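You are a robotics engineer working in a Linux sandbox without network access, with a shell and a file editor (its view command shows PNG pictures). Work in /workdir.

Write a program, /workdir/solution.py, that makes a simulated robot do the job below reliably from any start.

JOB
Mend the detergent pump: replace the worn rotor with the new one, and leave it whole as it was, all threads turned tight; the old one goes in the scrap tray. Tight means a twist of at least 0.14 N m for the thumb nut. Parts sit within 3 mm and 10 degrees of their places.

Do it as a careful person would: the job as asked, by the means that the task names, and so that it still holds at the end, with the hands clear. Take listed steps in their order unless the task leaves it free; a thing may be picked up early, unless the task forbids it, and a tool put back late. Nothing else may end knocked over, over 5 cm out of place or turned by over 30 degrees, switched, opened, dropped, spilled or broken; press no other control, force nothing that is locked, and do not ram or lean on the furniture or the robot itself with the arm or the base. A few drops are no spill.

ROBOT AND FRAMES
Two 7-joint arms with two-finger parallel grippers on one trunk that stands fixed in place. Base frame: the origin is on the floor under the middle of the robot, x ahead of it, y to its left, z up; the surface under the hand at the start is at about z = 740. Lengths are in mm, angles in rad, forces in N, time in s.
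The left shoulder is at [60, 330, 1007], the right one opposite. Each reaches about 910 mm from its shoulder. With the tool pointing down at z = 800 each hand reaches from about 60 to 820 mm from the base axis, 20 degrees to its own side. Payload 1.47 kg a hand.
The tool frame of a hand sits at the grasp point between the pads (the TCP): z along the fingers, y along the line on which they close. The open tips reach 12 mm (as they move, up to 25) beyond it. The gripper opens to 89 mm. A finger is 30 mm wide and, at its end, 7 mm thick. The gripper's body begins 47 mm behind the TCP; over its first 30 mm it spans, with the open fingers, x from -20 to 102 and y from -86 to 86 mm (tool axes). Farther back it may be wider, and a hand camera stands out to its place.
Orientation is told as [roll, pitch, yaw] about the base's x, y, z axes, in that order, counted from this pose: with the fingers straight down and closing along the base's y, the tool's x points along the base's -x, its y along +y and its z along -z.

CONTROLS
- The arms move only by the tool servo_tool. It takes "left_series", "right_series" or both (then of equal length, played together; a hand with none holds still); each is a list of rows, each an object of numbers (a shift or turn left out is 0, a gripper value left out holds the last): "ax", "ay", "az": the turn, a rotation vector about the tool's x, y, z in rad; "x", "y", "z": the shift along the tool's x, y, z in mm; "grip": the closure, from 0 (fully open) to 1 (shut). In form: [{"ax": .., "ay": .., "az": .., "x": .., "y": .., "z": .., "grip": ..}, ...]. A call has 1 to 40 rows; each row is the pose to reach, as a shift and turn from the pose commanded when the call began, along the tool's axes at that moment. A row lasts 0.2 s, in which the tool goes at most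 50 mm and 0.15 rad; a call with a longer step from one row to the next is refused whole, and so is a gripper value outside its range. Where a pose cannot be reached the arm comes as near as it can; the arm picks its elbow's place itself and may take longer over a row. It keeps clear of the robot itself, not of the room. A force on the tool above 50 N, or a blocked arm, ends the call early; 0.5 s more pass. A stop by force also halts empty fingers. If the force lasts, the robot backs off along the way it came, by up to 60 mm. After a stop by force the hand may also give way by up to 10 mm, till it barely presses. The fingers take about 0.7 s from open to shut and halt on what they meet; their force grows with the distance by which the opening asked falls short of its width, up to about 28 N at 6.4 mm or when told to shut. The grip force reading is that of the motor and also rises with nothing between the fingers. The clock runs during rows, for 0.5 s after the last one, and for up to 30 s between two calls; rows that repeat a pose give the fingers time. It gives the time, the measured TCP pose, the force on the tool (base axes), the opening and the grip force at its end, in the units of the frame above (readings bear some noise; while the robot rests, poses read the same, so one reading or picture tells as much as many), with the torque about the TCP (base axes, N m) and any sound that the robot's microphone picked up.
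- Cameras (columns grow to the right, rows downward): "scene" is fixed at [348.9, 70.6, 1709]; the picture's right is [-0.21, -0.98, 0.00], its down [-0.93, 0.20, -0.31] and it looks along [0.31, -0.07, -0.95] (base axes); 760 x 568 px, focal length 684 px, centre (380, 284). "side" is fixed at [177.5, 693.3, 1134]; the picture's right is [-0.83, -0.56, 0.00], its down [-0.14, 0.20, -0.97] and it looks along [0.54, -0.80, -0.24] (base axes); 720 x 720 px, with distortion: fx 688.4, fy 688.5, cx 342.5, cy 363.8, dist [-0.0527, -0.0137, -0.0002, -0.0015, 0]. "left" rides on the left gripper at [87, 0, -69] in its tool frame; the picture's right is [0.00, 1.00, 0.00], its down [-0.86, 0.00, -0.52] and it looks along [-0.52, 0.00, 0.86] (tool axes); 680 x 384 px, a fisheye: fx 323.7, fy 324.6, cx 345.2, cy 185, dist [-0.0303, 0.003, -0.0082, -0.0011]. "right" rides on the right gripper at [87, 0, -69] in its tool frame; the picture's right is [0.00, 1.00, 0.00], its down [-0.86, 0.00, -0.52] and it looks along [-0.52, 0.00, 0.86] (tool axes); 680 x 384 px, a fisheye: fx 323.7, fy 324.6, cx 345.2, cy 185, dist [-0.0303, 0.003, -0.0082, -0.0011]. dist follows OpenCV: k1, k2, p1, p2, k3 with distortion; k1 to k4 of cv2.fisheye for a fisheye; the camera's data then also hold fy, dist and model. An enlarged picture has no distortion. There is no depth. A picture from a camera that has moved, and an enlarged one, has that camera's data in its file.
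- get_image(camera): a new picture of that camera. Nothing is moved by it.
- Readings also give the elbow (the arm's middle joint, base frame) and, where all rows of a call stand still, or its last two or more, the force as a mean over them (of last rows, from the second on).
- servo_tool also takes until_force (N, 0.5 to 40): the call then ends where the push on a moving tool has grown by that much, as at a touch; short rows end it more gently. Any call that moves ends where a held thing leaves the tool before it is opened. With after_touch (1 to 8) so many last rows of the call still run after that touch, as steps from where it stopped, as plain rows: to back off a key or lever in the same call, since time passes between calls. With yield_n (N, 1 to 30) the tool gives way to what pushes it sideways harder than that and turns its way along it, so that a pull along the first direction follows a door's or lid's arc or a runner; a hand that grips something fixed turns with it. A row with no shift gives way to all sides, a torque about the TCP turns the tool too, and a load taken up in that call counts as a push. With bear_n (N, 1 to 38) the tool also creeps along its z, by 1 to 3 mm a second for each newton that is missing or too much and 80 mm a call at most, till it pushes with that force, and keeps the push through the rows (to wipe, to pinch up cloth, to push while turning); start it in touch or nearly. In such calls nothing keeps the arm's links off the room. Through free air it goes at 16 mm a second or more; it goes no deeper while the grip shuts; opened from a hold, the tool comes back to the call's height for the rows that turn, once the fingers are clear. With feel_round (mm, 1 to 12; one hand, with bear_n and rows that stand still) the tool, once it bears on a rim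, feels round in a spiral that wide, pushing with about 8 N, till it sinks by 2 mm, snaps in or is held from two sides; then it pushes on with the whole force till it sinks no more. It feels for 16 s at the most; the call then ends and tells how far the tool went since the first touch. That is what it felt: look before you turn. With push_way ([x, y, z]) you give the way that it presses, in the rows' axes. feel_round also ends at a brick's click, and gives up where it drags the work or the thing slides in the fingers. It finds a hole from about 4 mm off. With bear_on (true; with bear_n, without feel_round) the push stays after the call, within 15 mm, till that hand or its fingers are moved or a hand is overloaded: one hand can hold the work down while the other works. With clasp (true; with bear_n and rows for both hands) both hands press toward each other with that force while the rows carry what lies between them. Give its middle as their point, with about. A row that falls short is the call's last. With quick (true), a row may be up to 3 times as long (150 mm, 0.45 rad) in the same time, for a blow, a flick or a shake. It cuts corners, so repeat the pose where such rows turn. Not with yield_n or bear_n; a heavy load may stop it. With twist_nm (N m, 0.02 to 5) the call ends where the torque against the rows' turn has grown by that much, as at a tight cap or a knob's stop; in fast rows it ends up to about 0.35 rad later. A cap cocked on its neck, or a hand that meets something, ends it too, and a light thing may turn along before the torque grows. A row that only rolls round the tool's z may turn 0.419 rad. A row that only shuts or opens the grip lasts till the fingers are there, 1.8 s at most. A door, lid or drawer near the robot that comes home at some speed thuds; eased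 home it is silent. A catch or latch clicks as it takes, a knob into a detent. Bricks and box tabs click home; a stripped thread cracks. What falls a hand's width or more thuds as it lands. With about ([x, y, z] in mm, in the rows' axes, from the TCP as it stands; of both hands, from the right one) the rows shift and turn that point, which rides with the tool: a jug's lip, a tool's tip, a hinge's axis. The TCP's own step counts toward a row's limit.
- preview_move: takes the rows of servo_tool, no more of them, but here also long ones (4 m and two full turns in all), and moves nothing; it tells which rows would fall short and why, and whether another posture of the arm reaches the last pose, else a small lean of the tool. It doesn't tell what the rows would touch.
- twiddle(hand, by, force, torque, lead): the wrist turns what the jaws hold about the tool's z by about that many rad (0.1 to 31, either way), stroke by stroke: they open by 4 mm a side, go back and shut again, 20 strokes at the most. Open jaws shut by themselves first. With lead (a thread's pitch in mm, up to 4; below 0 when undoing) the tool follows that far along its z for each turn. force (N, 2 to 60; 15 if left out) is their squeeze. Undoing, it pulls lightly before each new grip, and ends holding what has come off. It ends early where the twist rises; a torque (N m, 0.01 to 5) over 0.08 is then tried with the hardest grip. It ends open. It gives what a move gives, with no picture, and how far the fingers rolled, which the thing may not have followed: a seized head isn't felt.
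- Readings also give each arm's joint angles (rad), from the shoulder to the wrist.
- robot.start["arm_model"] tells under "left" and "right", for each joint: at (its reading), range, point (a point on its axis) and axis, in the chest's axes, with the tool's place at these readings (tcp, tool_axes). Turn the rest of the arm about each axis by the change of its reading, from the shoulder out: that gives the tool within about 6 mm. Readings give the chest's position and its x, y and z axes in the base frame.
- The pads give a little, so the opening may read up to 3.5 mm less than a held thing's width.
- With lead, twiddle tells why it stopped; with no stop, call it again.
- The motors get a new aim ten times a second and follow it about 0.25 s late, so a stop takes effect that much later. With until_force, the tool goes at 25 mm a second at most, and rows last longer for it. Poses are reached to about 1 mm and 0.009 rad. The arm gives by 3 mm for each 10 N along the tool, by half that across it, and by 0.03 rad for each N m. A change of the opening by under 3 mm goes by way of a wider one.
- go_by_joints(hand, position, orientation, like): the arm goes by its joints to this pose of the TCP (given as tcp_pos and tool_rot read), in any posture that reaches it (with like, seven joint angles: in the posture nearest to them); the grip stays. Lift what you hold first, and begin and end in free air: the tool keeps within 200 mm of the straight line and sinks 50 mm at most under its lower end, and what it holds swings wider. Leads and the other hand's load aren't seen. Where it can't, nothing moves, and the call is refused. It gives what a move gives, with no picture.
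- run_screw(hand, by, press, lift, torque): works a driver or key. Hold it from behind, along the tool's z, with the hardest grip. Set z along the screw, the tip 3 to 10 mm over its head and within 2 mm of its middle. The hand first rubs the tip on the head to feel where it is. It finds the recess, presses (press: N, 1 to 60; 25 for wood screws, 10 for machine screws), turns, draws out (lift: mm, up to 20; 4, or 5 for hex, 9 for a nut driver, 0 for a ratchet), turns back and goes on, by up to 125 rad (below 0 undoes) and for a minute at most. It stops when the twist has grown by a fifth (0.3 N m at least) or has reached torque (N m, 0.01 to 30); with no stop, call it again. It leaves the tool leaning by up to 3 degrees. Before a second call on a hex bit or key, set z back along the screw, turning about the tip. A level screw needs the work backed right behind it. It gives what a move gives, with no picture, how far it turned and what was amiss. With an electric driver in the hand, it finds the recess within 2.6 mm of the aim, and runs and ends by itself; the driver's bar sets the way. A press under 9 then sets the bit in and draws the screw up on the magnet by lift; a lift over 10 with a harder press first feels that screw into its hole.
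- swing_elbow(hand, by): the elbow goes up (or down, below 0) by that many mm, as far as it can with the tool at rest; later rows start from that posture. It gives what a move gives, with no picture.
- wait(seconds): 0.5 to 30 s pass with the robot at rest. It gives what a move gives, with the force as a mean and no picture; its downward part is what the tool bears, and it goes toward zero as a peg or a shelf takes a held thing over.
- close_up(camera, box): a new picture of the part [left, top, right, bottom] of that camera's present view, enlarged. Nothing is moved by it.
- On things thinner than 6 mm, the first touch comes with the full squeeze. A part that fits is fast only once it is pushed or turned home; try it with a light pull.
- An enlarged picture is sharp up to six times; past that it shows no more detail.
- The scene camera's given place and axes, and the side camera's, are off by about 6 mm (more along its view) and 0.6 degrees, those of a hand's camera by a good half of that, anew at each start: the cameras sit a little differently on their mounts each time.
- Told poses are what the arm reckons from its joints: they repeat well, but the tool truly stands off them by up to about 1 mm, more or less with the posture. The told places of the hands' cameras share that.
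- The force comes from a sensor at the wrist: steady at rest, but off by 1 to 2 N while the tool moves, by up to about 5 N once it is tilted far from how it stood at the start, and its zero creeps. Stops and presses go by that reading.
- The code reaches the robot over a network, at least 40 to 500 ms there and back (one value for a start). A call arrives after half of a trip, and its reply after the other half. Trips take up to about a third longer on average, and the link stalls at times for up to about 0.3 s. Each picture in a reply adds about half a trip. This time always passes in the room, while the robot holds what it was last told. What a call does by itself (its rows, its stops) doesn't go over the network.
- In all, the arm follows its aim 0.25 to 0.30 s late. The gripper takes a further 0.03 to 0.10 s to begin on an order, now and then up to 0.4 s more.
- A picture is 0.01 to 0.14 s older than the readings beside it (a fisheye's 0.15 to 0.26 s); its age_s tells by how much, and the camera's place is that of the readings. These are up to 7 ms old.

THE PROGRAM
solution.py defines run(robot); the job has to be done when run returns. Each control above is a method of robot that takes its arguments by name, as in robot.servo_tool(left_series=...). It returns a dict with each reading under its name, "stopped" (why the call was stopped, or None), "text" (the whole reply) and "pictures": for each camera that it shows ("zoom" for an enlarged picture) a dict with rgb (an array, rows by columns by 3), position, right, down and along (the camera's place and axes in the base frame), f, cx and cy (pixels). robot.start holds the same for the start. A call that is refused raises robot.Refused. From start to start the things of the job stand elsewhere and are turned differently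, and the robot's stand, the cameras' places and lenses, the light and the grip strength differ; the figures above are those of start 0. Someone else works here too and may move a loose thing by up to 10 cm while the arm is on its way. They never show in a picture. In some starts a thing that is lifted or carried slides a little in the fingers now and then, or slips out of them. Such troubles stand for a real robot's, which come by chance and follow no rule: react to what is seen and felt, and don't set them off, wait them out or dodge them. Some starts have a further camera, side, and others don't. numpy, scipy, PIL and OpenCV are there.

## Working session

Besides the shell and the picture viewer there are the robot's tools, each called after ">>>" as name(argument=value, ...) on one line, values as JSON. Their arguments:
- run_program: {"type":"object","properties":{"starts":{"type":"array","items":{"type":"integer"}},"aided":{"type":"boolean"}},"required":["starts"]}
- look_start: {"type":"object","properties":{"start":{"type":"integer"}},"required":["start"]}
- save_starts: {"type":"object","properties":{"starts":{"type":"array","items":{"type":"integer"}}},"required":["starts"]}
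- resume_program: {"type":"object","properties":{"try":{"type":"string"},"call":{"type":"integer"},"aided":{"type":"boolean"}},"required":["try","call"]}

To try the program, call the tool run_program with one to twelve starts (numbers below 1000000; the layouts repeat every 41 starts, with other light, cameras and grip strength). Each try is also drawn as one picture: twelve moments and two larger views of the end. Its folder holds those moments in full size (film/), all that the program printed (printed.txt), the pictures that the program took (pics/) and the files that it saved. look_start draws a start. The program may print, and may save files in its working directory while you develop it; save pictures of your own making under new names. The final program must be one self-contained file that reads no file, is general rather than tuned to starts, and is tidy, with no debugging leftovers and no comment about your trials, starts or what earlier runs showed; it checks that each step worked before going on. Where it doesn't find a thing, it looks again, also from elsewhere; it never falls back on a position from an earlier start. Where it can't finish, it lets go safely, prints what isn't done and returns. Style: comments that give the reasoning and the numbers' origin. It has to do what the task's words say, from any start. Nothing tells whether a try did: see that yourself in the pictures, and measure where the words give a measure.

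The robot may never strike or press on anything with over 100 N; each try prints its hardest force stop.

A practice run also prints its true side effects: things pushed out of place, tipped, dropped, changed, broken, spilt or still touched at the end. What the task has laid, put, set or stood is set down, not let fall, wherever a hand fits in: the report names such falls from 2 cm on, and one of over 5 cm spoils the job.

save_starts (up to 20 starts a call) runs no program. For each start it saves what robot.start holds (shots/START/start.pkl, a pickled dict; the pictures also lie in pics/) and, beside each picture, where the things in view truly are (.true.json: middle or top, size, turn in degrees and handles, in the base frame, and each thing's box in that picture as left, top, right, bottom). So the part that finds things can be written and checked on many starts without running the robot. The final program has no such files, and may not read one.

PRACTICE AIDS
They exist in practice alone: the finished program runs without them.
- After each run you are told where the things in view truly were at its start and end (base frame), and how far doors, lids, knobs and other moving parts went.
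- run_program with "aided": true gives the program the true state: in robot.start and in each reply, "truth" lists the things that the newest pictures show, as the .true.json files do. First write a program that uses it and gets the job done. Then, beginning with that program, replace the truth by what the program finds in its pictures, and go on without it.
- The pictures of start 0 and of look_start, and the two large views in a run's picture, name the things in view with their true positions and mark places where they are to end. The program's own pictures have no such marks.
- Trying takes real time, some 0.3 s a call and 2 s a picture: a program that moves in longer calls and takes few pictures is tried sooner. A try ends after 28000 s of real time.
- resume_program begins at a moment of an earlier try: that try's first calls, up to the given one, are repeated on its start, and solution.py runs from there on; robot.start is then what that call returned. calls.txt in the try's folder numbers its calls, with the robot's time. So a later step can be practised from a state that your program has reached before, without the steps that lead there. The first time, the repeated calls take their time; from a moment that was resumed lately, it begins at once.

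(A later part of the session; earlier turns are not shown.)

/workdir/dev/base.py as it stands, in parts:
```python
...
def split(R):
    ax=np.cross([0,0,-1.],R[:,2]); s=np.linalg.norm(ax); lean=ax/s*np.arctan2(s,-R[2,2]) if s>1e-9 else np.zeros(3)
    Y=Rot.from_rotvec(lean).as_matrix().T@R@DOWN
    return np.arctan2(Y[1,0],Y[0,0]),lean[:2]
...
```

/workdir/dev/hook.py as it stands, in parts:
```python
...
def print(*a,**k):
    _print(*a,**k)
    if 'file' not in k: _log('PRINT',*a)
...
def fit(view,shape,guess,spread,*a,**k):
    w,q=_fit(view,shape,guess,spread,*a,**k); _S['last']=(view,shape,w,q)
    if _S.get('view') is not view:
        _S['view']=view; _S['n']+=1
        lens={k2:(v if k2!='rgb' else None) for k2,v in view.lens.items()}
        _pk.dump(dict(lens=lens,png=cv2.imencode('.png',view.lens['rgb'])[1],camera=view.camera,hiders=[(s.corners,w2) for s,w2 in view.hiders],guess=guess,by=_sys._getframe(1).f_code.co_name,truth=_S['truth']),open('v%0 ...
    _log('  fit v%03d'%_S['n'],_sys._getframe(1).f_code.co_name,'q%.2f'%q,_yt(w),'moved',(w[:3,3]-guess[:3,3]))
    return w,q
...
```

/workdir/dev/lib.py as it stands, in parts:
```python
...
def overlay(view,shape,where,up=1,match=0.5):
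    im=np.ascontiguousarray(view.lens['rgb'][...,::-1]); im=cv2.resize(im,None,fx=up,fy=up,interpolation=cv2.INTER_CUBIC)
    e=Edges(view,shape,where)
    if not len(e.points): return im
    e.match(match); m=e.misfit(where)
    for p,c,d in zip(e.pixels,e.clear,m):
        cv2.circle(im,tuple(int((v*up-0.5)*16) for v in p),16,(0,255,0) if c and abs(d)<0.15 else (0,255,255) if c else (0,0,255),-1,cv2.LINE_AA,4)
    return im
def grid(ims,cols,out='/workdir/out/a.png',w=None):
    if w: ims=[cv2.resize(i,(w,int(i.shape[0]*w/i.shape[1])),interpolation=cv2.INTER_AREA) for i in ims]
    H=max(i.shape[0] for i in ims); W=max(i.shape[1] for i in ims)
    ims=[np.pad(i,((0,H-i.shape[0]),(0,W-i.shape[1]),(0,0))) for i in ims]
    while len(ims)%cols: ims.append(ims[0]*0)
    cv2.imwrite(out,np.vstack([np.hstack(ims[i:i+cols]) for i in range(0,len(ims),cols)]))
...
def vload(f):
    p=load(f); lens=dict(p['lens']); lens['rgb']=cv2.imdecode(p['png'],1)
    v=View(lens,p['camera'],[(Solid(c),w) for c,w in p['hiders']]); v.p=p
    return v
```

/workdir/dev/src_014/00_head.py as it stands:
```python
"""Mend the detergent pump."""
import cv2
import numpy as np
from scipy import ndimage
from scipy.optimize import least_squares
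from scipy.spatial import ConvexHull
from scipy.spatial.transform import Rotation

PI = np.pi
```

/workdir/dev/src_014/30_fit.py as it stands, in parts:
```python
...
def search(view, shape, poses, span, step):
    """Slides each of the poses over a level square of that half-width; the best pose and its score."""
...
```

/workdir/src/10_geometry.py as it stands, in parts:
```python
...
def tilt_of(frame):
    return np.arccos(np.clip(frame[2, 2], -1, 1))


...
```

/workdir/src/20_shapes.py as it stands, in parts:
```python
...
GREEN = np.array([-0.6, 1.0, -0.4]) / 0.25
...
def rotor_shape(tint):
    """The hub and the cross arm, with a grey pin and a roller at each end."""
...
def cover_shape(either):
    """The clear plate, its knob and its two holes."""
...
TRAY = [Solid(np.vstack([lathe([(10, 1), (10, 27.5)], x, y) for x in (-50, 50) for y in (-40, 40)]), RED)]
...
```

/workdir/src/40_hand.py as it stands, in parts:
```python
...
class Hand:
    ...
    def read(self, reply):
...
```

```bash
cd /workdir; awk '$1>486 && $1<503' runs/017_start3/log.txt | cut -c1-260; echo; awk '$1>264 && $1<300' runs/017_start3/log.txt | grep -v '   \. ' | cut -c1-150;  grep -h 'worn rotor is not' runs/017_start3/log.txt | grep MISHAP | cut -c1-500; grep -h -E 'HUNT' runs/017_start*/log.txt | cut -c1-120 | awk 'NR%1==0' | head -40
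```

```text
 491.6 c274    . l 3 {'bear_n': 6, 'feel_round': 4} [620.9, 309.4, 834.9] j [ 0.72  0.61 -0.8   1.82  0.54  0.94  1.23] w 21.6 F [-4.8, -1.5, 11.8] M [0.02, 0.13, 0.0]  the left tool went since the first touch: [0.0, 0.4, -0.7]
 493.1 c275    . l 1  [620.7, 309.5, 834.9] j [ 0.72  0.61 -0.8   1.82  0.54  0.94  1.23] w 33.1 F [0.0, -0.1, 0.5] M [0.01, 0.02, -0.01]  
 494.5 c276    . l 4  [620.4, 310.7, 857.4] j [ 0.73  0.57 -0.82  1.8   0.5   0.99  1.25] w 33.6 F [0.0, 0.0, 0.4] M [0.0, 0.02, -0.02]  
 494.5 c276 MISHAP the left arm was stopped: the arm fell short [('new rotor', [620.0, 260.0, 799.0], 90.0, 0), ('pump cover', [620.0, 260.0, 809.0], -90.0, 0), ('thumb nut', [620.0, 308.0, 816.0], -127.0, 0), ('thumb nut', [620.0, 212.0, 810.0], -176.0, 0), (
 494.5 c276 PRINT the left arm was stopped: the arm fell short; trying again
 495.5 c277    . l 1  [620.5, 310.8, 857.4] j [ 0.73  0.57 -0.82  1.8   0.5   0.99  1.25] w 42.4 F [0.0, -0.1, 0.5] M [0.01, 0.01, -0.02]  
 496.9 c278    . l 4  [620.3, 310.1, 870.4] j [ 0.74  0.55 -0.83  1.79  0.48  1.01  1.26] w 42.4 F [0.0, 0.1, 0.5] M [-0.02, 0.01, -0.02]  
 499.2 c279    . l 8  [620.8, 308.8, 860.2] j [ 0.81  0.62 -0.92  1.78  0.57  1.03  1.83] w 32.4 F [0.0, 0.1, 0.5] M [-0.01, 0.0, -0.01]  
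 499.2 c280   fit v046 measure_nut q0.97 [621.1 308.6 807.2] y0.0 t0.0 moved [0.34 0.24 5.28]
 499.2 c280   fit v046 measure_nut q1.00 [621.1 308.7 807.2] y0.0 t0.0 moved [0.35 0.25 3.28]
 499.2 c280   fit v046 measure_nut q1.00 [621.1 308.7 807.2] y0.0 t0.0 moved [0.34 0.26 1.29]
 499.2 c280   fit v046 measure_nut q1.00 [621.1 308.7 807.2] y0.0 t0.0 moved [ 0.34  0.26 -0.7 ]
 499.2 c280 NUT 67.28 | T [620.0, 308.0] z808.0 y-127.0 t0
 502.6 c281    . l 13 {'until_force': 5} [620.6, 308.0, 834.9] j [ 0.78  0.65 -0.88  1.8   0.6   0.98  1.81] w 32.4 F [0.0, 0.0, 0.5] M [-0.01, 0.01, -0.02]  

 264.8 c140   fit v018 spot q0.53 [564.3 -11.1 739.9] y109.8 t1.1 moved [-1.28 -0.7   0.  ]
 264.8 c140 MISHAP the scrap tray is not where it was [('new rotor', [688.0, 54.0, 753.0], 2.0, 0), ('pump cover', [439.0, 276.0, 751.0], -125.0, 0), 
 264.8 c140 PRINT the scrap tray is not where it was; trying again
 270.2 c143   fit v019 check_hold q0.90 [535.4 117.  760.3] y38.9 t0.3 moved [-0.16  0.14  0.15]
 270.2 c143 HOLD worn rotor [  0.2  -0.2 -39. ] y-180.0 t0.3 at [535.4 117.  760.3] y38.9 t0.3 | T [535.0, 117.0] z760.0 y-141.0 t1
 278.8 c150   fit v020 recognise q0.76 [565.7 -10.7 740.6] y110.2 t1.1 moved [-0.3   1.44  0.75]
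 278.8 c150 HUNT scrap tray [565.7 -10.7 739.9] y110.2 t1.1 | T [565.0, -11.0] z740.0 y-70.0 t0
 281.3 c152   fit v021 spot q0.00 [537.2 123.9 739.9] y56.1 t0.0 moved [0. 0. 0.]
 281.3 c152 MISHAP the worn rotor is not where it was [('new rotor', [688.0, 54.0, 753.0], 2.0, 0), ('pump cover', [439.0, 276.0, 751.0], -125.0, 0), 
 281.3 c152 PRINT the worn rotor is not where it was; trying again
 284.8 c156   fit v022 recognise q0.94 [482.1 130.7 739.8] y40.2 t0.0 moved [ 0.17  0.01 -0.13]
 284.8 c156 HUNT worn rotor [482.1 130.7 739.9] y40.2 t0.0 | T [481.0, 130.0] z740.0 y-140.0 t0
 287.4 c158   fit v023 spot q0.94 [482.  130.3 739.9] y40.3 t0.0 moved [-0.13  0.58  0.  ]
 287.4 c158 SPOT worn rotor [482.  130.3 739.9] y40.3 t0.0 | T [481.0, 130.0] z740.0 y-140.0 t0
 291.1 c161   fit v024 spot q0.97 [482.1 130.  739.9] y40.1 t0.0 moved [ 0.11 -0.31  0.  ]
 291.1 c161 SPOT worn rotor [482.1 130.  739.9] y40.1 t0.0 | T [481.0, 130.0] z740.0 y-140.0 t0
 295.6 c164   fit v025 spot q0.63 [564.  -11.6 739.9] y110.0 t1.1 moved [-0.73  0.1   0.  ]
 295.6 c164 SPOT scrap tray [564.  -11.6 739.9] y110.0 t1.1 | T [565.0, -11.0] z740.0 y-70.0 t0
 295.6 c165   fit v026 check_hold q0.90 [566.3 -10.2 777.2] y10.6 t0.4 moved [0.13 0.15 0.13]
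 295.6 c165 HOLD worn rotor [  0.1  -0.1 -39.1] y179.6 t0.4 at [566.3 -10.2 777.2] y10.6 t0.4 | T [566.0, -10.0] z777.0 y-170.0 t0
 281.3 c152 MISHAP the worn rotor is not where it was [('new rotor', [688.0, 54.0, 753.0], 2.0, 0), ('pump cover', [439.0, 276.0, 751.0], -125.0, 0), ('thumb nut', [520.0, 356.0, 748.0], -129.0, 0), ('thumb nut', [504.0, 180.0, 748.0], -142.0, 0), ('worn rotor', [481.0, 130.0, 753.0], -140.0, 0), ('scrap tray', [565.0, -11.0, 754.0], -70.0, 0)]
  43.1 c22 HUNT new rotor [482.2 -71.9 739.6] y174.1 t0.0 | T [481.0, -71.0] z740.0 y-6.0 t0
  43.1 c24 HUNT scrap tray [616.3 -34.2 739.6] y95.6 t1.0 
  38.5 c22 HUNT new rotor [683.6  79.9 740.2] y160.9 t0.1 | T [685.0, 80.0] z740.0 y-19.0 t0
  38.5 c24 HUNT scrap tray [665.6 -48.1 740.2] y14.0 t0.2 
 310.6 c155 HUNT cover [460.4 262.2 740.2] y47.2 t0.1 | T [460.0, 263.0] z740.0 y-133.0 t0
  41.8 c22 HUNT new rotor [495.  136.3 739.4] y153.1 t0.2 | T [495.0, 135.0] z740.0 y-27.0 t0
  41.8 c24 HUNT scrap tray [559.8   3.3 739.4] y126.8 t1.0 
  40.5 c22 HUNT new rotor [ 557.4 -117.1  739.9] y165.5 t0.2 | T [557.0, -117.0] z740.0 y-15.0 t0
  40.5 c24 HUNT scrap tray [ 683.  -189.1  739.9] y95.2 t3.0 
  40.5 c22 HUNT new rotor [ 745.8 -174.3  739.7] y170.0 t0.3 | T [744.0, -174.0] z740.0 y-10.0 t0
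  40.5 c24 HUNT scrap tray [792.6  30.8 739.7] y80.3 t0.3 
  40.6 c22 HUNT new rotor [649.9  77.4 739.3] y113.1 t0.2 | T [649.0, 76.0] z740.0 y-67.0 t0
  59.6 c31 HUNT scrap tray [788.5 -46.1 739.3] y54.6 t0.4 
 315.6 c151 HUNT scrap tray [800.3 -46.5 739.3] y144.9 t0.2 
 348.2 c169 HUNT scrap tray [800.8 -22.2 739.3] y53.9 t2.3 | T [799.0, -25.0] z740.0 y-125.0 t0
  36.5 c22 HUNT new rotor [688.7  53.5 739.9] y1.5 t0.2 | T [688.0, 54.0] z740.0 y2.0 t0
  36.5 c24 HUNT scrap tray [565.8 -12.4 739.9] y109.6 t1.3 
 254.5 c132 HUNT scrap tray [565.6 -10.4 739.9] y110.2 t1.1 | T [565.0, -11.0] z740.0 y-70.0 t0
 278.8 c150 HUNT scrap tray [565.7 -10.7 739.9] y110.2 t1.1 | T [565.0, -11.0] z740.0 y-70.0 t0
 284.8 c156 HUNT worn rotor [482.1 130.7 739.9] y40.2 t0.0 | T [481.0, 130.0] z740.0 y-140.0 t0
 312.5 c179 HUNT scrap tray [566.1 -10.5 739.9] y109.9 t0.9 | T [565.0, -11.0] z740.0 y-70.0 t0
  40.0 c22 HUNT new rotor [515.9   7.3 739.5] y98.4 t0.2 | T [517.0, 8.0] z740.0 y-82.0 t0
  40.0 c24 HUNT scrap tray [686.9  38.3 739.5] y154.1 t1.4 
  44.2 c22 HUNT new rotor [593.9  23.4 739.7] y163.1 t0.2 | T [595.0, 23.0] z740.0 y-17.0 t0
  44.2 c24 HUNT scrap tray [ 734.7 -116.6  739.7] y68.2 t0.5 
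  36.2 c22 HUNT new rotor [544.5  -7.6 740.5] y39.7 t0.1 | T [542.0, -6.0] z740.0 y39.0 t0
  36.2 c24 HUNT scrap tray [ 640.9 -136.9  740.5] y108.5 t0.6 
 302.0 c150 HUNT new rotor [591.  -38.9 740.5] y43.5 t0.2 | T [591.0, -38.0] z740.0 y44.0 t0
  37.5 c22 HUNT new rotor [600.  311.4 740.3] y112.3 t0.4 | T [600.0, 312.0] z740.0 y112.0 t0
  37.5 c24 HUNT scrap tray [ 577.6 -116.1  740.3] y91.4 t1.9 
 285.3 c135 HUNT scrap tray [ 576.4 -117.7  740.3] y90.8 t0.7 | T [575.0, -118.0] z740.0 y-89.0 t0
  35.6 c22 HUNT new rotor [545.8  31.  740.2] y66.8 t0.1 | T [545.0, 32.0] z740.0 y-113.0 t0
  35.6 c24 HUNT scrap tray [765.3 -12.9 740.2] y40.8 t0.4 
```

```bash
cd /workdir; python - <<'E'
import re,glob,collections,numpy as np
q=collections.defaultdict(list)
for f in sorted(glob.glob('runs/01[457]_start*/log.txt')):
    L=open(f).read().split('\n')
    for i,l in enumerate(L):
        m=re.search(r'fit v(\d+) (\w+) q([\d.]+)',l)
        if m and (i+1>=len(L) or ('fit v'+m[1]) not in L[i+1]):
            n=re.search(r'(SPOT|HOLD|HUNT) (\w+ ?[a-z]*)',L[i+1])
            best=max(float(x) for x in re.findall(r'fit v%s \w+ q([\d.]+)'%m[1],'\n'.join(L[max(0,i-5):i+1])))
            q[m[2],n[2].strip() if n else ''].append((best,f[5:-8],m[1]))
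for k,v in sorted(q.items()):
    v.sort(); print(k,len(v),'med %.2f'%v[len(v)//2][0],v[:4])
print()
for f in sorted(glob.glob('runs/01[457]_start*/log.txt')):
    out=[]
    for l in open(f):
        m=re.search(r'HOLD (\w+ ?\w*) +\[ *(\S+) +(\S+) +(\S+) *\] y(\S+) t(\S+)',l)
        if m:
            nom={'thumb nut':-27.7,'cover':-32.1,'worn rotor':-39,'new rotor':-39}[m[1].strip()]
            if abs(float(m[2]))>1.8 or abs(float(m[4])-nom)>1.8 or float(m[6])>2: out.append(m.groups())
    print(f[5:-8],out, 'feel_round',open(f).read().count('feel_round'))
E
```

```text
('check_hold', 'cover') 32 med 0.90 [(0.72, '015_start1', '031'), (0.73, '017_start10', '023'), (0.8, '017_start2', '036'), (0.82, '017_start4', '023')]
('check_hold', 'new rotor') 17 med 0.90 [(0.76, '017_start13', '019'), (0.81, '014_start12', '019'), (0.84, '015_start1', '027'), (0.87, '017_start2', '032')]
('check_hold', 'thumb nut') 64 med 0.99 [(0.92, '015_start1', '008'), (0.92, '015_start1', '010'), (0.93, '017_start10', '032'), (0.94, '017_start13', '008')]
('check_hold', 'worn rotor') 28 med 0.87 [(0.77, '017_start5', '014'), (0.8, '015_start2', '018'), (0.8, '017_start14', '014'), (0.82, '015_start2', '015')]
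('check_seat', '') 30 med 0.95 [(0.55, '017_start11', '026'), (0.57, '017_start8', '029'), (0.58, '017_start13', '024'), (0.6, '017_start10', '024')]
('circle', '') 76 med 0.83 [(0.74, '017_start10', '001'), (0.74, '017_start11', '001'), (0.76, '015_start1', '004'), (0.76, '015_start2', '004')]
('measure_nut', '') 94 med 0.99 [(0.88, '017_start2', '042'), (0.94, '017_start9', '029'), (0.96, '017_start10', '034'), (0.96, '017_start4', '034')]
('recognise', '') 5 med 0.51 [(0.41, '017_start2', '016'), (0.48, '017_start2', '006'), (0.51, '017_start2', '017'), (0.52, '015_start2', '006')]
('recognise', 'cover') 1 med 0.99 [(0.99, '017_start11', '022')]
('recognise', 'new rotor') 24 med 0.98 [(0.9, '017_start9', '005'), (0.92, '017_start13', '005'), (0.93, '015_start2', '005'), (0.93, '017_start14', '005')]
('recognise', 'scrap tray') 24 med 0.85 [(0.69, '017_start3', '029'), (0.75, '015_start1', '017'), (0.75, '017_start3', '015'), (0.76, '017_start3', '020')]
('recognise', 'worn rotor') 1 med 0.94 [(0.94, '017_start3', '022')]
('spot', '') 10 med 0.37 [(0.0, '017_start3', '021'), (0.0, '017_start6', '018'), (0.02, '017_start11', '021'), (0.25, '017_start2', '021')]
('spot', 'cover') 30 med 0.91 [(0.71, '017_start5', '022'), (0.76, '017_start13', '022'), (0.78, '014_start12', '022'), (0.78, '017_start11', '024')]
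('spot', 'new rotor') 35 med 0.93 [(0.59, '017_start11', '018'), (0.61, '017_start13', '018'), (0.64, '017_start15', '022'), (0.66, '017_start10', '018')]
('spot', 'scrap tray') 30 med 0.80 [(0.57, '017_start13', '013'), (0.57, '017_start13', '016'), (0.58, '017_start8', '018'), (0.6, '017_start8', '021')]
('spot', 'thumb nut') 60 med 0.97 [(0.89, '017_start13', '026'), (0.94, '017_start5', '031'), (0.94, '017_start8', '031'), (0.95, '017_start15', '033')]
('spot', 'worn rotor') 55 med 0.96 [(0.87, '015_start2', '031'), (0.88, '015_start2', '016'), (0.88, '015_start2', '026'), (0.89, '015_start2', '022')]

014_start1 [] feel_round 0
014_start12 [('cover', '-0.2', '-0.5', '-36.6', '179.6', '1.6')] feel_round 0
014_start7 [] feel_round 0
015_start1 [('new rotor', '1.6', '0.4', '-39.2', '179.6', '5.6'), ('cover', '0.2', '0.3', '-39.5', '179.4', '1.1')] feel_round 0
015_start2 [] feel_round 0
017_start10 [] feel_round 0
017_start11 [] feel_round 0
017_start13 [] feel_round 0
017_start14 [('new rotor', '-0.9', '-0.1', '-36.3', '-0.4', '0.9')] feel_round 1
017_start15 [('new rotor', '-1.3', '0.1', '-35.4', '0.0', '0.7')] feel_round 0
017_start2 [] feel_round 0
017_start3 [] feel_round 1
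017_start4 [] feel_round 0
017_start5 [] feel_round 1
017_start6 [] feel_round 0
017_start8 [] feel_round 0
017_start9 [] feel_round 0
```

```bash
cd /workdir; cat > dev/t8.py <<'E'
exec(open('/workdir/dev/lib.py').read())
ims=[]
C=cover_shape(True)
for f,S,sp,r in (('017_start2/v006',TRAY,[2,2,1,.005,.005,.1],5),('017_start2/v016',TRAY,[2,2,1,.005,.005,.1],5),('017_start13/v013',TRAY,[2,2,1,.02,.02,.1],2),('017_start11/v026',C,[0.5, 0.5, 2, 0.02, 0.02, 0.05],1.5),('017_start8/v029',C,[0.5, 0.5, 2, 0.02, 0.02, 0.05],1.5),('017_start11/v018',rotor_shape(GREEN),[1.5,1.5,1,0.005,0.005,0.05],1.5)):
    v=vload('runs/%s.pkl'%f)
    w,q=fit(v,S,v.p['guess'],sp,r); print(f,q,w[:3,3],np.degrees(tilt_of(w)))
    ims.append(overlay(v,S,w,match=0.6))
grid(ims,3,w=620)
E
python dev/t8.py
```

```text
017_start2/v006 0.61 [801.08 -21.09 736.04] 0.9712755528001937
017_start2/v016 0.415 [801.92 -36.48 739.79] 0.7651003759871114
017_start13/v013 0.6994219653179191 [557.49   1.47 738.5 ] 0.6803905951246585
017_start11/v026 0.5540983606557377 [670.45 209.24 799.78] 1.8795006835091823
017_start8/v029 0.5732899022801303 [570.96 161.13 800.5 ] 1.8467676520621321
017_start11/v018 0.5887096774193549 [685.47  79.65 740.53] 0.1050035695707506
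```

View /workdir/out/a.png

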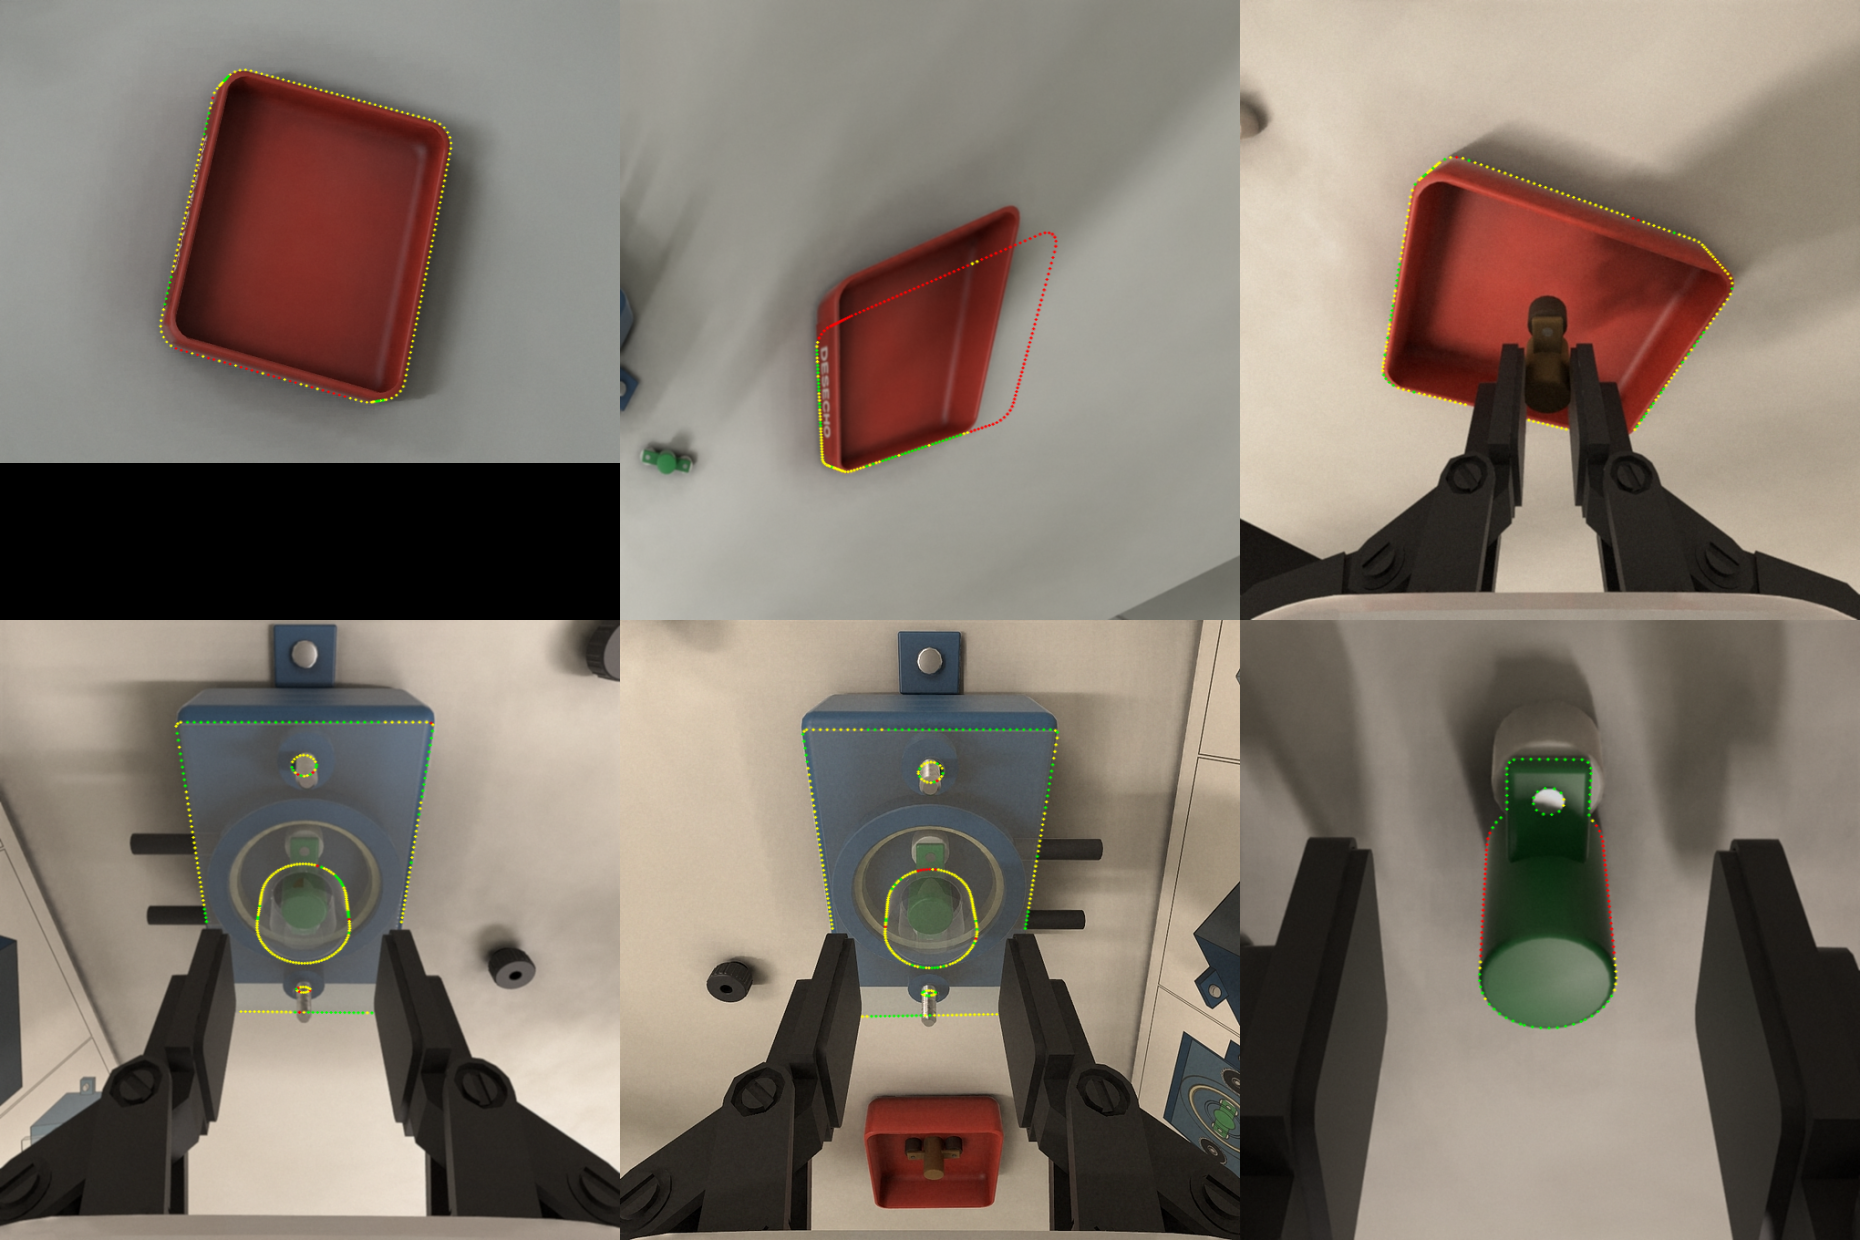

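```bash
cd /workdir && wc -l src/*.py dev/*.py && cat src/00_head.py src/10_geometry.py src/20_shapes.py
```

```text
   11 src/00_head.py
  114 src/10_geometry.py
  146 src/20_shapes.py
  133 src/30_fit.py
   39 src/35_colour.py
  225 src/40_hand.py
   45 src/50_parts.py
  422 src/60_bench.py
  298 src/70_job.py
   67 dev/base.py
   19 dev/cam.py
    6 dev/ed.py
   73 dev/hook.py
   55 dev/lib.py
   10 dev/mont.py
    9 dev/summ.py
   28 dev/t1.py
    5 dev/t2.py
   13 dev/t3.py
   27 dev/t4.py
   36 dev/t5.py
   17 dev/t6.py
   19 dev/t7.py
    8 dev/t8.py
   23 dev/t9.py
   22 dev/x.py
   12 dev/x1.py
 1882 total
"""Mend the detergent pump."""
from functools import lru_cache

import cv2
import numpy as np
from scipy import ndimage
from scipy.optimize import least_squares
from scipy.spatial import ConvexHull
from scipy.spatial.transform import Rotation

PI = np.pi


# ---------------------------------------------------------------- poses and pictures

def pose(xyz=(0, 0, 0), yaw=0.0, lean=(0, 0)):
    """A 4 x 4 pose: turned by yaw about z, then leant by a level rotation vector."""
    result = np.eye(4)
    result[:3, :3] = (Rotation.from_rotvec([*lean, 0]) * Rotation.from_rotvec([0, 0, yaw])).as_matrix()
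    result[:3, 3] = xyz
    return result


def nudge(six):
    """The pose of a shift and a rotation vector."""
    result = pose(six[:3])
    result[:3, :3] = Rotation.from_rotvec(six[3:6]).as_matrix()
    return result


def pitched(angle):
    """A turn about the tool's y, the line on which the fingers close; above 0 the camera rises."""
    return nudge([0, 0, 0, 0, angle, 0])


def above(frame, by):
    return pose([0, 0, by]) @ frame


def inverse(frame):
    return np.linalg.inv(frame)


def carry(frame, points):
    return np.asarray(points, float) @ frame[:3, :3].T + frame[:3, 3]


def wrap(angle, period=2 * PI):
    return (angle + period / 2) % period - period / 2


def yaw_of(frame):
    return np.arctan2(frame[1, 0], frame[0, 0])


def tilt_of(frame):
    return np.arccos(np.clip(frame[2, 2], -1, 1))


def slant_of(held):
    """The pitch of the tool at which a thing that is held so stands upright."""
    return wrap(np.arctan2(held[0, 2], -held[2, 2]) - 0.6) + 0.6


def gap(a, b):
    """The level distance between two points."""
    return float(np.hypot(a[0] - b[0], a[1] - b[1]))


def unit(vectors):
    return vectors / np.maximum(np.linalg.norm(vectors, axis=-1, keepdims=True), 1e-9)


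def sample(image, pixels):
    """Bilinear values at an array of pixel places; NaN outside the picture."""
    at = (pixels - 0.5).astype(np.float32).reshape(len(pixels), -1, 2)
    values = cv2.remap(image, at, None, cv2.INTER_LINEAR, borderValue=(np.nan,) * 3)
    return values.reshape(pixels.shape[:-1] + image.shape[2:])


def told_camera(picture):
    camera = pose(picture["position"])
    axes = np.array([picture["right"], picture["down"], picture["along"]], float).T
    camera[:3, :3] = Rotation.from_matrix(axes).as_matrix()
    return camera


def project(lens, camera, points):
    """Where points show in a picture. Enlarged pictures and the scene camera have no distortion."""
    seen = carry(inverse(camera), points)
    across, depth = seen[..., :2], seen[..., 2:]
    if lens.get("model") == "fisheye":
        radius = np.maximum(np.linalg.norm(across, axis=-1, keepdims=True), 1e-9)
        angle = np.arctan2(radius, depth)
        bent = angle * np.polyval([*lens["dist"][::-1], 1], angle ** 2)
        flat = across / radius * np.where(angle < 1.3, bent, 100)
    else:
        flat = across / np.maximum(depth, 1e-3)
    return flat * [lens["f"], lens.get("fy", lens["f"])] + [lens["cx"], lens["cy"]]


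def enlarge(robot, name, lens, camera, point, half):
    """An enlarged picture of about half millimetres each way round a point."""
    size = np.array(lens["rgb"].shape[1::-1])
    reach = min(lens["f"] * half / np.linalg.norm(point - camera[:3, 3]), size[1] / 2)
    middle = np.clip(project(lens, camera, point), reach, size - reach)
    box = [int(v) for v in np.r_[middle - reach, middle + reach]]
    return robot.close_up(camera=name, box=box)["pictures"]["zoom"]


class View:
    """A picture with the pose of its camera, and the solids that are known to stand in it."""

    def __init__(self, picture, camera, hiders=()):
        self.lens, self.camera, self.hiders = picture, camera, hiders
        # In logarithms a colour step is the same in light and shade and under any colour cast.
        # The 12 grey levels keep the grain of black things from growing into edges.
        self.log = np.log(cv2.GaussianBlur(picture["rgb"].astype(np.float32), (0, 0), 0.8) + 12)

    def pixels(self, points):
        return project(self.lens, self.camera, points)

    def scale(self, point):
        """Pixels to the millimetre at that point."""
        return self.lens["f"] / np.linalg.norm(point - self.camera[:3, 3])


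# ---------------------------------------------------------------- shapes

# A tint weighs the logarithms of red, green and blue so that the thing's usual edge counts about 1.
DARK = np.array([-1.0, -1.0, -1.0]) / 0.9
GREEN = np.array([-0.6, 1.0, -0.4]) / 0.25
RED = np.array([1.0, -0.6, -0.4]) / 0.3
WARM = np.array([1.0, 0.0, -1.0]) / 0.2
OCHRE = np.array([0.0, 1.0, -1.0]) / 0.2        # shows on the red tray as well as on the table
CLEAR = np.array([-1.3, -0.3, 0.9]) / 0.09      # the cover makes the table a little darker and bluer


class Solid:
    """A convex body. Without a tint it has no edges of its own and only stands in the way.

    Windows hide nothing; those that share one tint show only where they overlap, as the two ends
    of a hole do. With either, an edge counts whichever side of it has more of the tint.
    """

    def __init__(self, corners, tint=None, window=False, either=False):
        self.corners, self.tint, self.window, self.either = np.array(corners, float), tint, window, either
        self.planes = np.unique(ConvexHull(self.corners).equations.round(5), axis=0)

    def entry(self, starts, ways, margin=0.0):
        """How far along their ways some rays enter the body, grown by margin; inf where they miss."""
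        normals, offsets = self.planes[:, :3], self.planes[:, 3] - margin
        rate = ways @ normals.T
        rate = np.where(abs(rate) < 1e-9, 1e-9, rate)
        crossing = -(starts @ normals.T + offsets) / rate
        enters = np.where(rate < 0, crossing, 0).max(-1)
        leaves = np.where(rate > 0, crossing, np.inf).min(-1)
        return np.where(enters < leaves, enters, np.inf)


def lathe(profile, x=0.0, y=0.0):
    """The corners of a round body with these (radius, height) pairs."""
    turn = np.arange(32) * PI / 16
    return np.vstack([np.c_[x + r * np.cos(turn), y + r * np.sin(turn), np.full(32, z)] for r, z in profile])


def drum(radius, bottom, top, x=0.0, bevel=0.0):
    ends = [(radius - bevel, bottom), (radius - bevel, top)]
    return lathe(ends + ([(radius, bottom + bevel), (radius, top - bevel)] if bevel else []), x)


def disc(radius, height, x=0.0):
    return drum(radius, height, height + 0.02, x)


def block(xs, ys, zs, round_by=0.0):
    """The corners of a box, its edges rounded by that radius."""
    signs = np.stack(np.meshgrid(*[[-1, 1]] * 3), -1).reshape(-1, 1, 3)
    ways = unit(np.stack(np.meshgrid(*[[0.0, 1.0]] * 3), -1).reshape(-1, 3)[1:])
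    limits = np.array([xs, ys, zs], float)
    corners = limits.mean(1) + signs * (np.ptp(limits, axis=1) / 2 - round_by + round_by * ways)
    return np.unique(corners.reshape(-1, 3), axis=0)


def slab(half_x, half_y, height):
    return Solid(block((-half_x, half_x), (-half_y, half_y), (0, height)))


def lattice(solids, spacing):
    """Points that fill the boxes round these solids."""
    points = []
    for solid in solids:
        limits = zip(solid.corners.min(0), solid.corners.max(0))
        marks = [np.linspace(low, high, int((high - low) / spacing) + 2) for low, high in limits]
        points.append(np.stack(np.meshgrid(*marks), -1).reshape(-1, 3))
    return np.vstack(points)


# The sizes below were measured in enlarged pictures. Each thing's origin is under its middle.
# The pump's x runs through its studs, and these heights count from the table.
STUDS = (-48.0, 48.0)
STUD_TOP, SHAFT_TOP = 76.0, 60.0
ROTOR_SEAT, COVER_SEAT, NUT_SEAT = 46.0, 58.0, 62.0
NUT_FREE = 68.4          # where a nut rests on its stud before the thread takes it
KNOB_TOP = 80.0
PITCH = 1.0              # M6
TRAY_INSIDE, TRAY_FLOOR = (57.0, 47.0), 4.0


def nut_body(x=0.0, z=0.0):
    return Solid(lathe([(10.9, z + 5.9), (11.4, z + 6.9), (11.4, z + 15), (10.9, z + 16)], x), DARK)


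def rotor_shape(tint):
    """The hub and the cross arm, with a grey pin and a roller at each end."""
    shape = [Solid(drum(7.9, 0, 25.2, bevel=0.5), tint),
             Solid(block((-20.9, 20.9), (-4.9, 4.9), (9.5, 12.3), 1.0), tint)]
    for x in (-16.5, 16.5):
        shape += [Solid(drum(1.8, 12.3, 12.7, x), -tint), Solid(drum(7, 0.5, 9.5, x))]
    return shape


def cover_shape(either):
    """The clear plate, its knob and its two holes."""
    shape = [Solid(block((-60.2, 60.2), (-36.1, 36.1), (0.1, 3.8), 0.3), CLEAR.copy(), True, either),
             Solid(lathe([(15.1, 4), (15.1, 19.8), (14.5, 20.8)]), CLEAR.copy(), True, either)]
    for x in STUDS:
        hole = -CLEAR
        shape += [Solid(disc(3.85, z, x), hole, True, either) for z in (0, 4)]
    return shape


NUT = [nut_body(), Solid(drum(6, 0, 7), DARK), Solid(disc(3.4, 16.05), DARK.copy(), True)]
# The cream tube shows through the housing's rim. The body's glossy sides give no steady edge.
TUBE = [Solid(disc(28.1, 58), WARM, True), Solid(disc(28.2, 56.4), WARM, True)]
PUMP = TUBE + [nut_body(x, NUT_SEAT) for x in STUDS]
# Body, feet, hoses (on both sides, as the shape above looks the same half a turn on), housing, posts, studs.
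PUMP_BULK = [slab(62, 42, 46), slab(84, 12, 10), slab(22, 76, 58), Solid(drum(36, 0, COVER_SEAT))] + [
    Solid(drum(radius, 0, top, x)) for x in STUDS for radius, top in ((8, COVER_SEAT), (3, STUD_TOP))]
TRAY = [Solid(np.vstack([lathe([(10, 1), (10, 27.5)], x, y) for x in (-50, 50) for y in (-40, 40)]), RED)]
TRAY_BULK = [slab(60, 50, TRAY_FLOOR)] + [
    Solid(block(xs, ys, (0, 28))) for side in (-1, 1)
    for xs, ys in ((sorted([57 * side, 60 * side]), (-50, 50)), ((-60, 60), sorted([47 * side, 50 * side])))]
# The leaflet is an A3 sheet that leans back along its x; its origin is at its lower edge.
SHEET = np.array([[x, y, z] for y in (-210, 210) for x, z in ((0, 0), (134, 265))], float)
LEAFLET = [Solid(np.vstack([SHEET, SHEET + [1, 0, 0]]), DARK * 4, either=True)]
LEAFLET_BULK = [Solid(np.vstack([SHEET, [[195, -210, 0], [195, 210, 0]]]))]


def finger_reach(opening):
    """How far the tips reach beyond the TCP; measured by touching the table at these openings."""
    return float(np.interp(opening, [0, 16, 22, 40, 62, 88.8], [24.7, 25.6, 25.3, 24.4, 21.3, 12.5]))


def fingers(opening):
    """The fingers in the tool's frame: on each side a thin tip, a thicker shank and the links."""
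    tip, half = finger_reach(opening), opening / 2 - 0.3
    pieces = [(15, 7.5, tip, tip - 17), (15, 13, tip - 17, tip - 60), (18, 45, tip - 42, tip - 75)]
    return [Solid(block((-wide, wide), sorted([side * half, side * (half + thick)]), (back, front)))
            for side in (-1, 1) for wide, thick, front, back in pieces]


# The gripper's body as the task gives it, the camera that stands out of it, and the wrist.
PALM = [Solid(block((-20, 45), (-86, 86), (-77, -47))), Solid(block((45, 112), (-30, 30), (-95, -47))),
        Solid(block((-45, 45), (-45, 45), (-290, -120)))]


@lru_cache
def hand_points(opening):
    """Points that stand for the hand's bulk, closest together at the tips."""
    return np.vstack([lattice(fingers(opening)[0::3], 8), lattice(fingers(opening) + PALM[:2], 22), lattice(PALM[2:], 50)])
```

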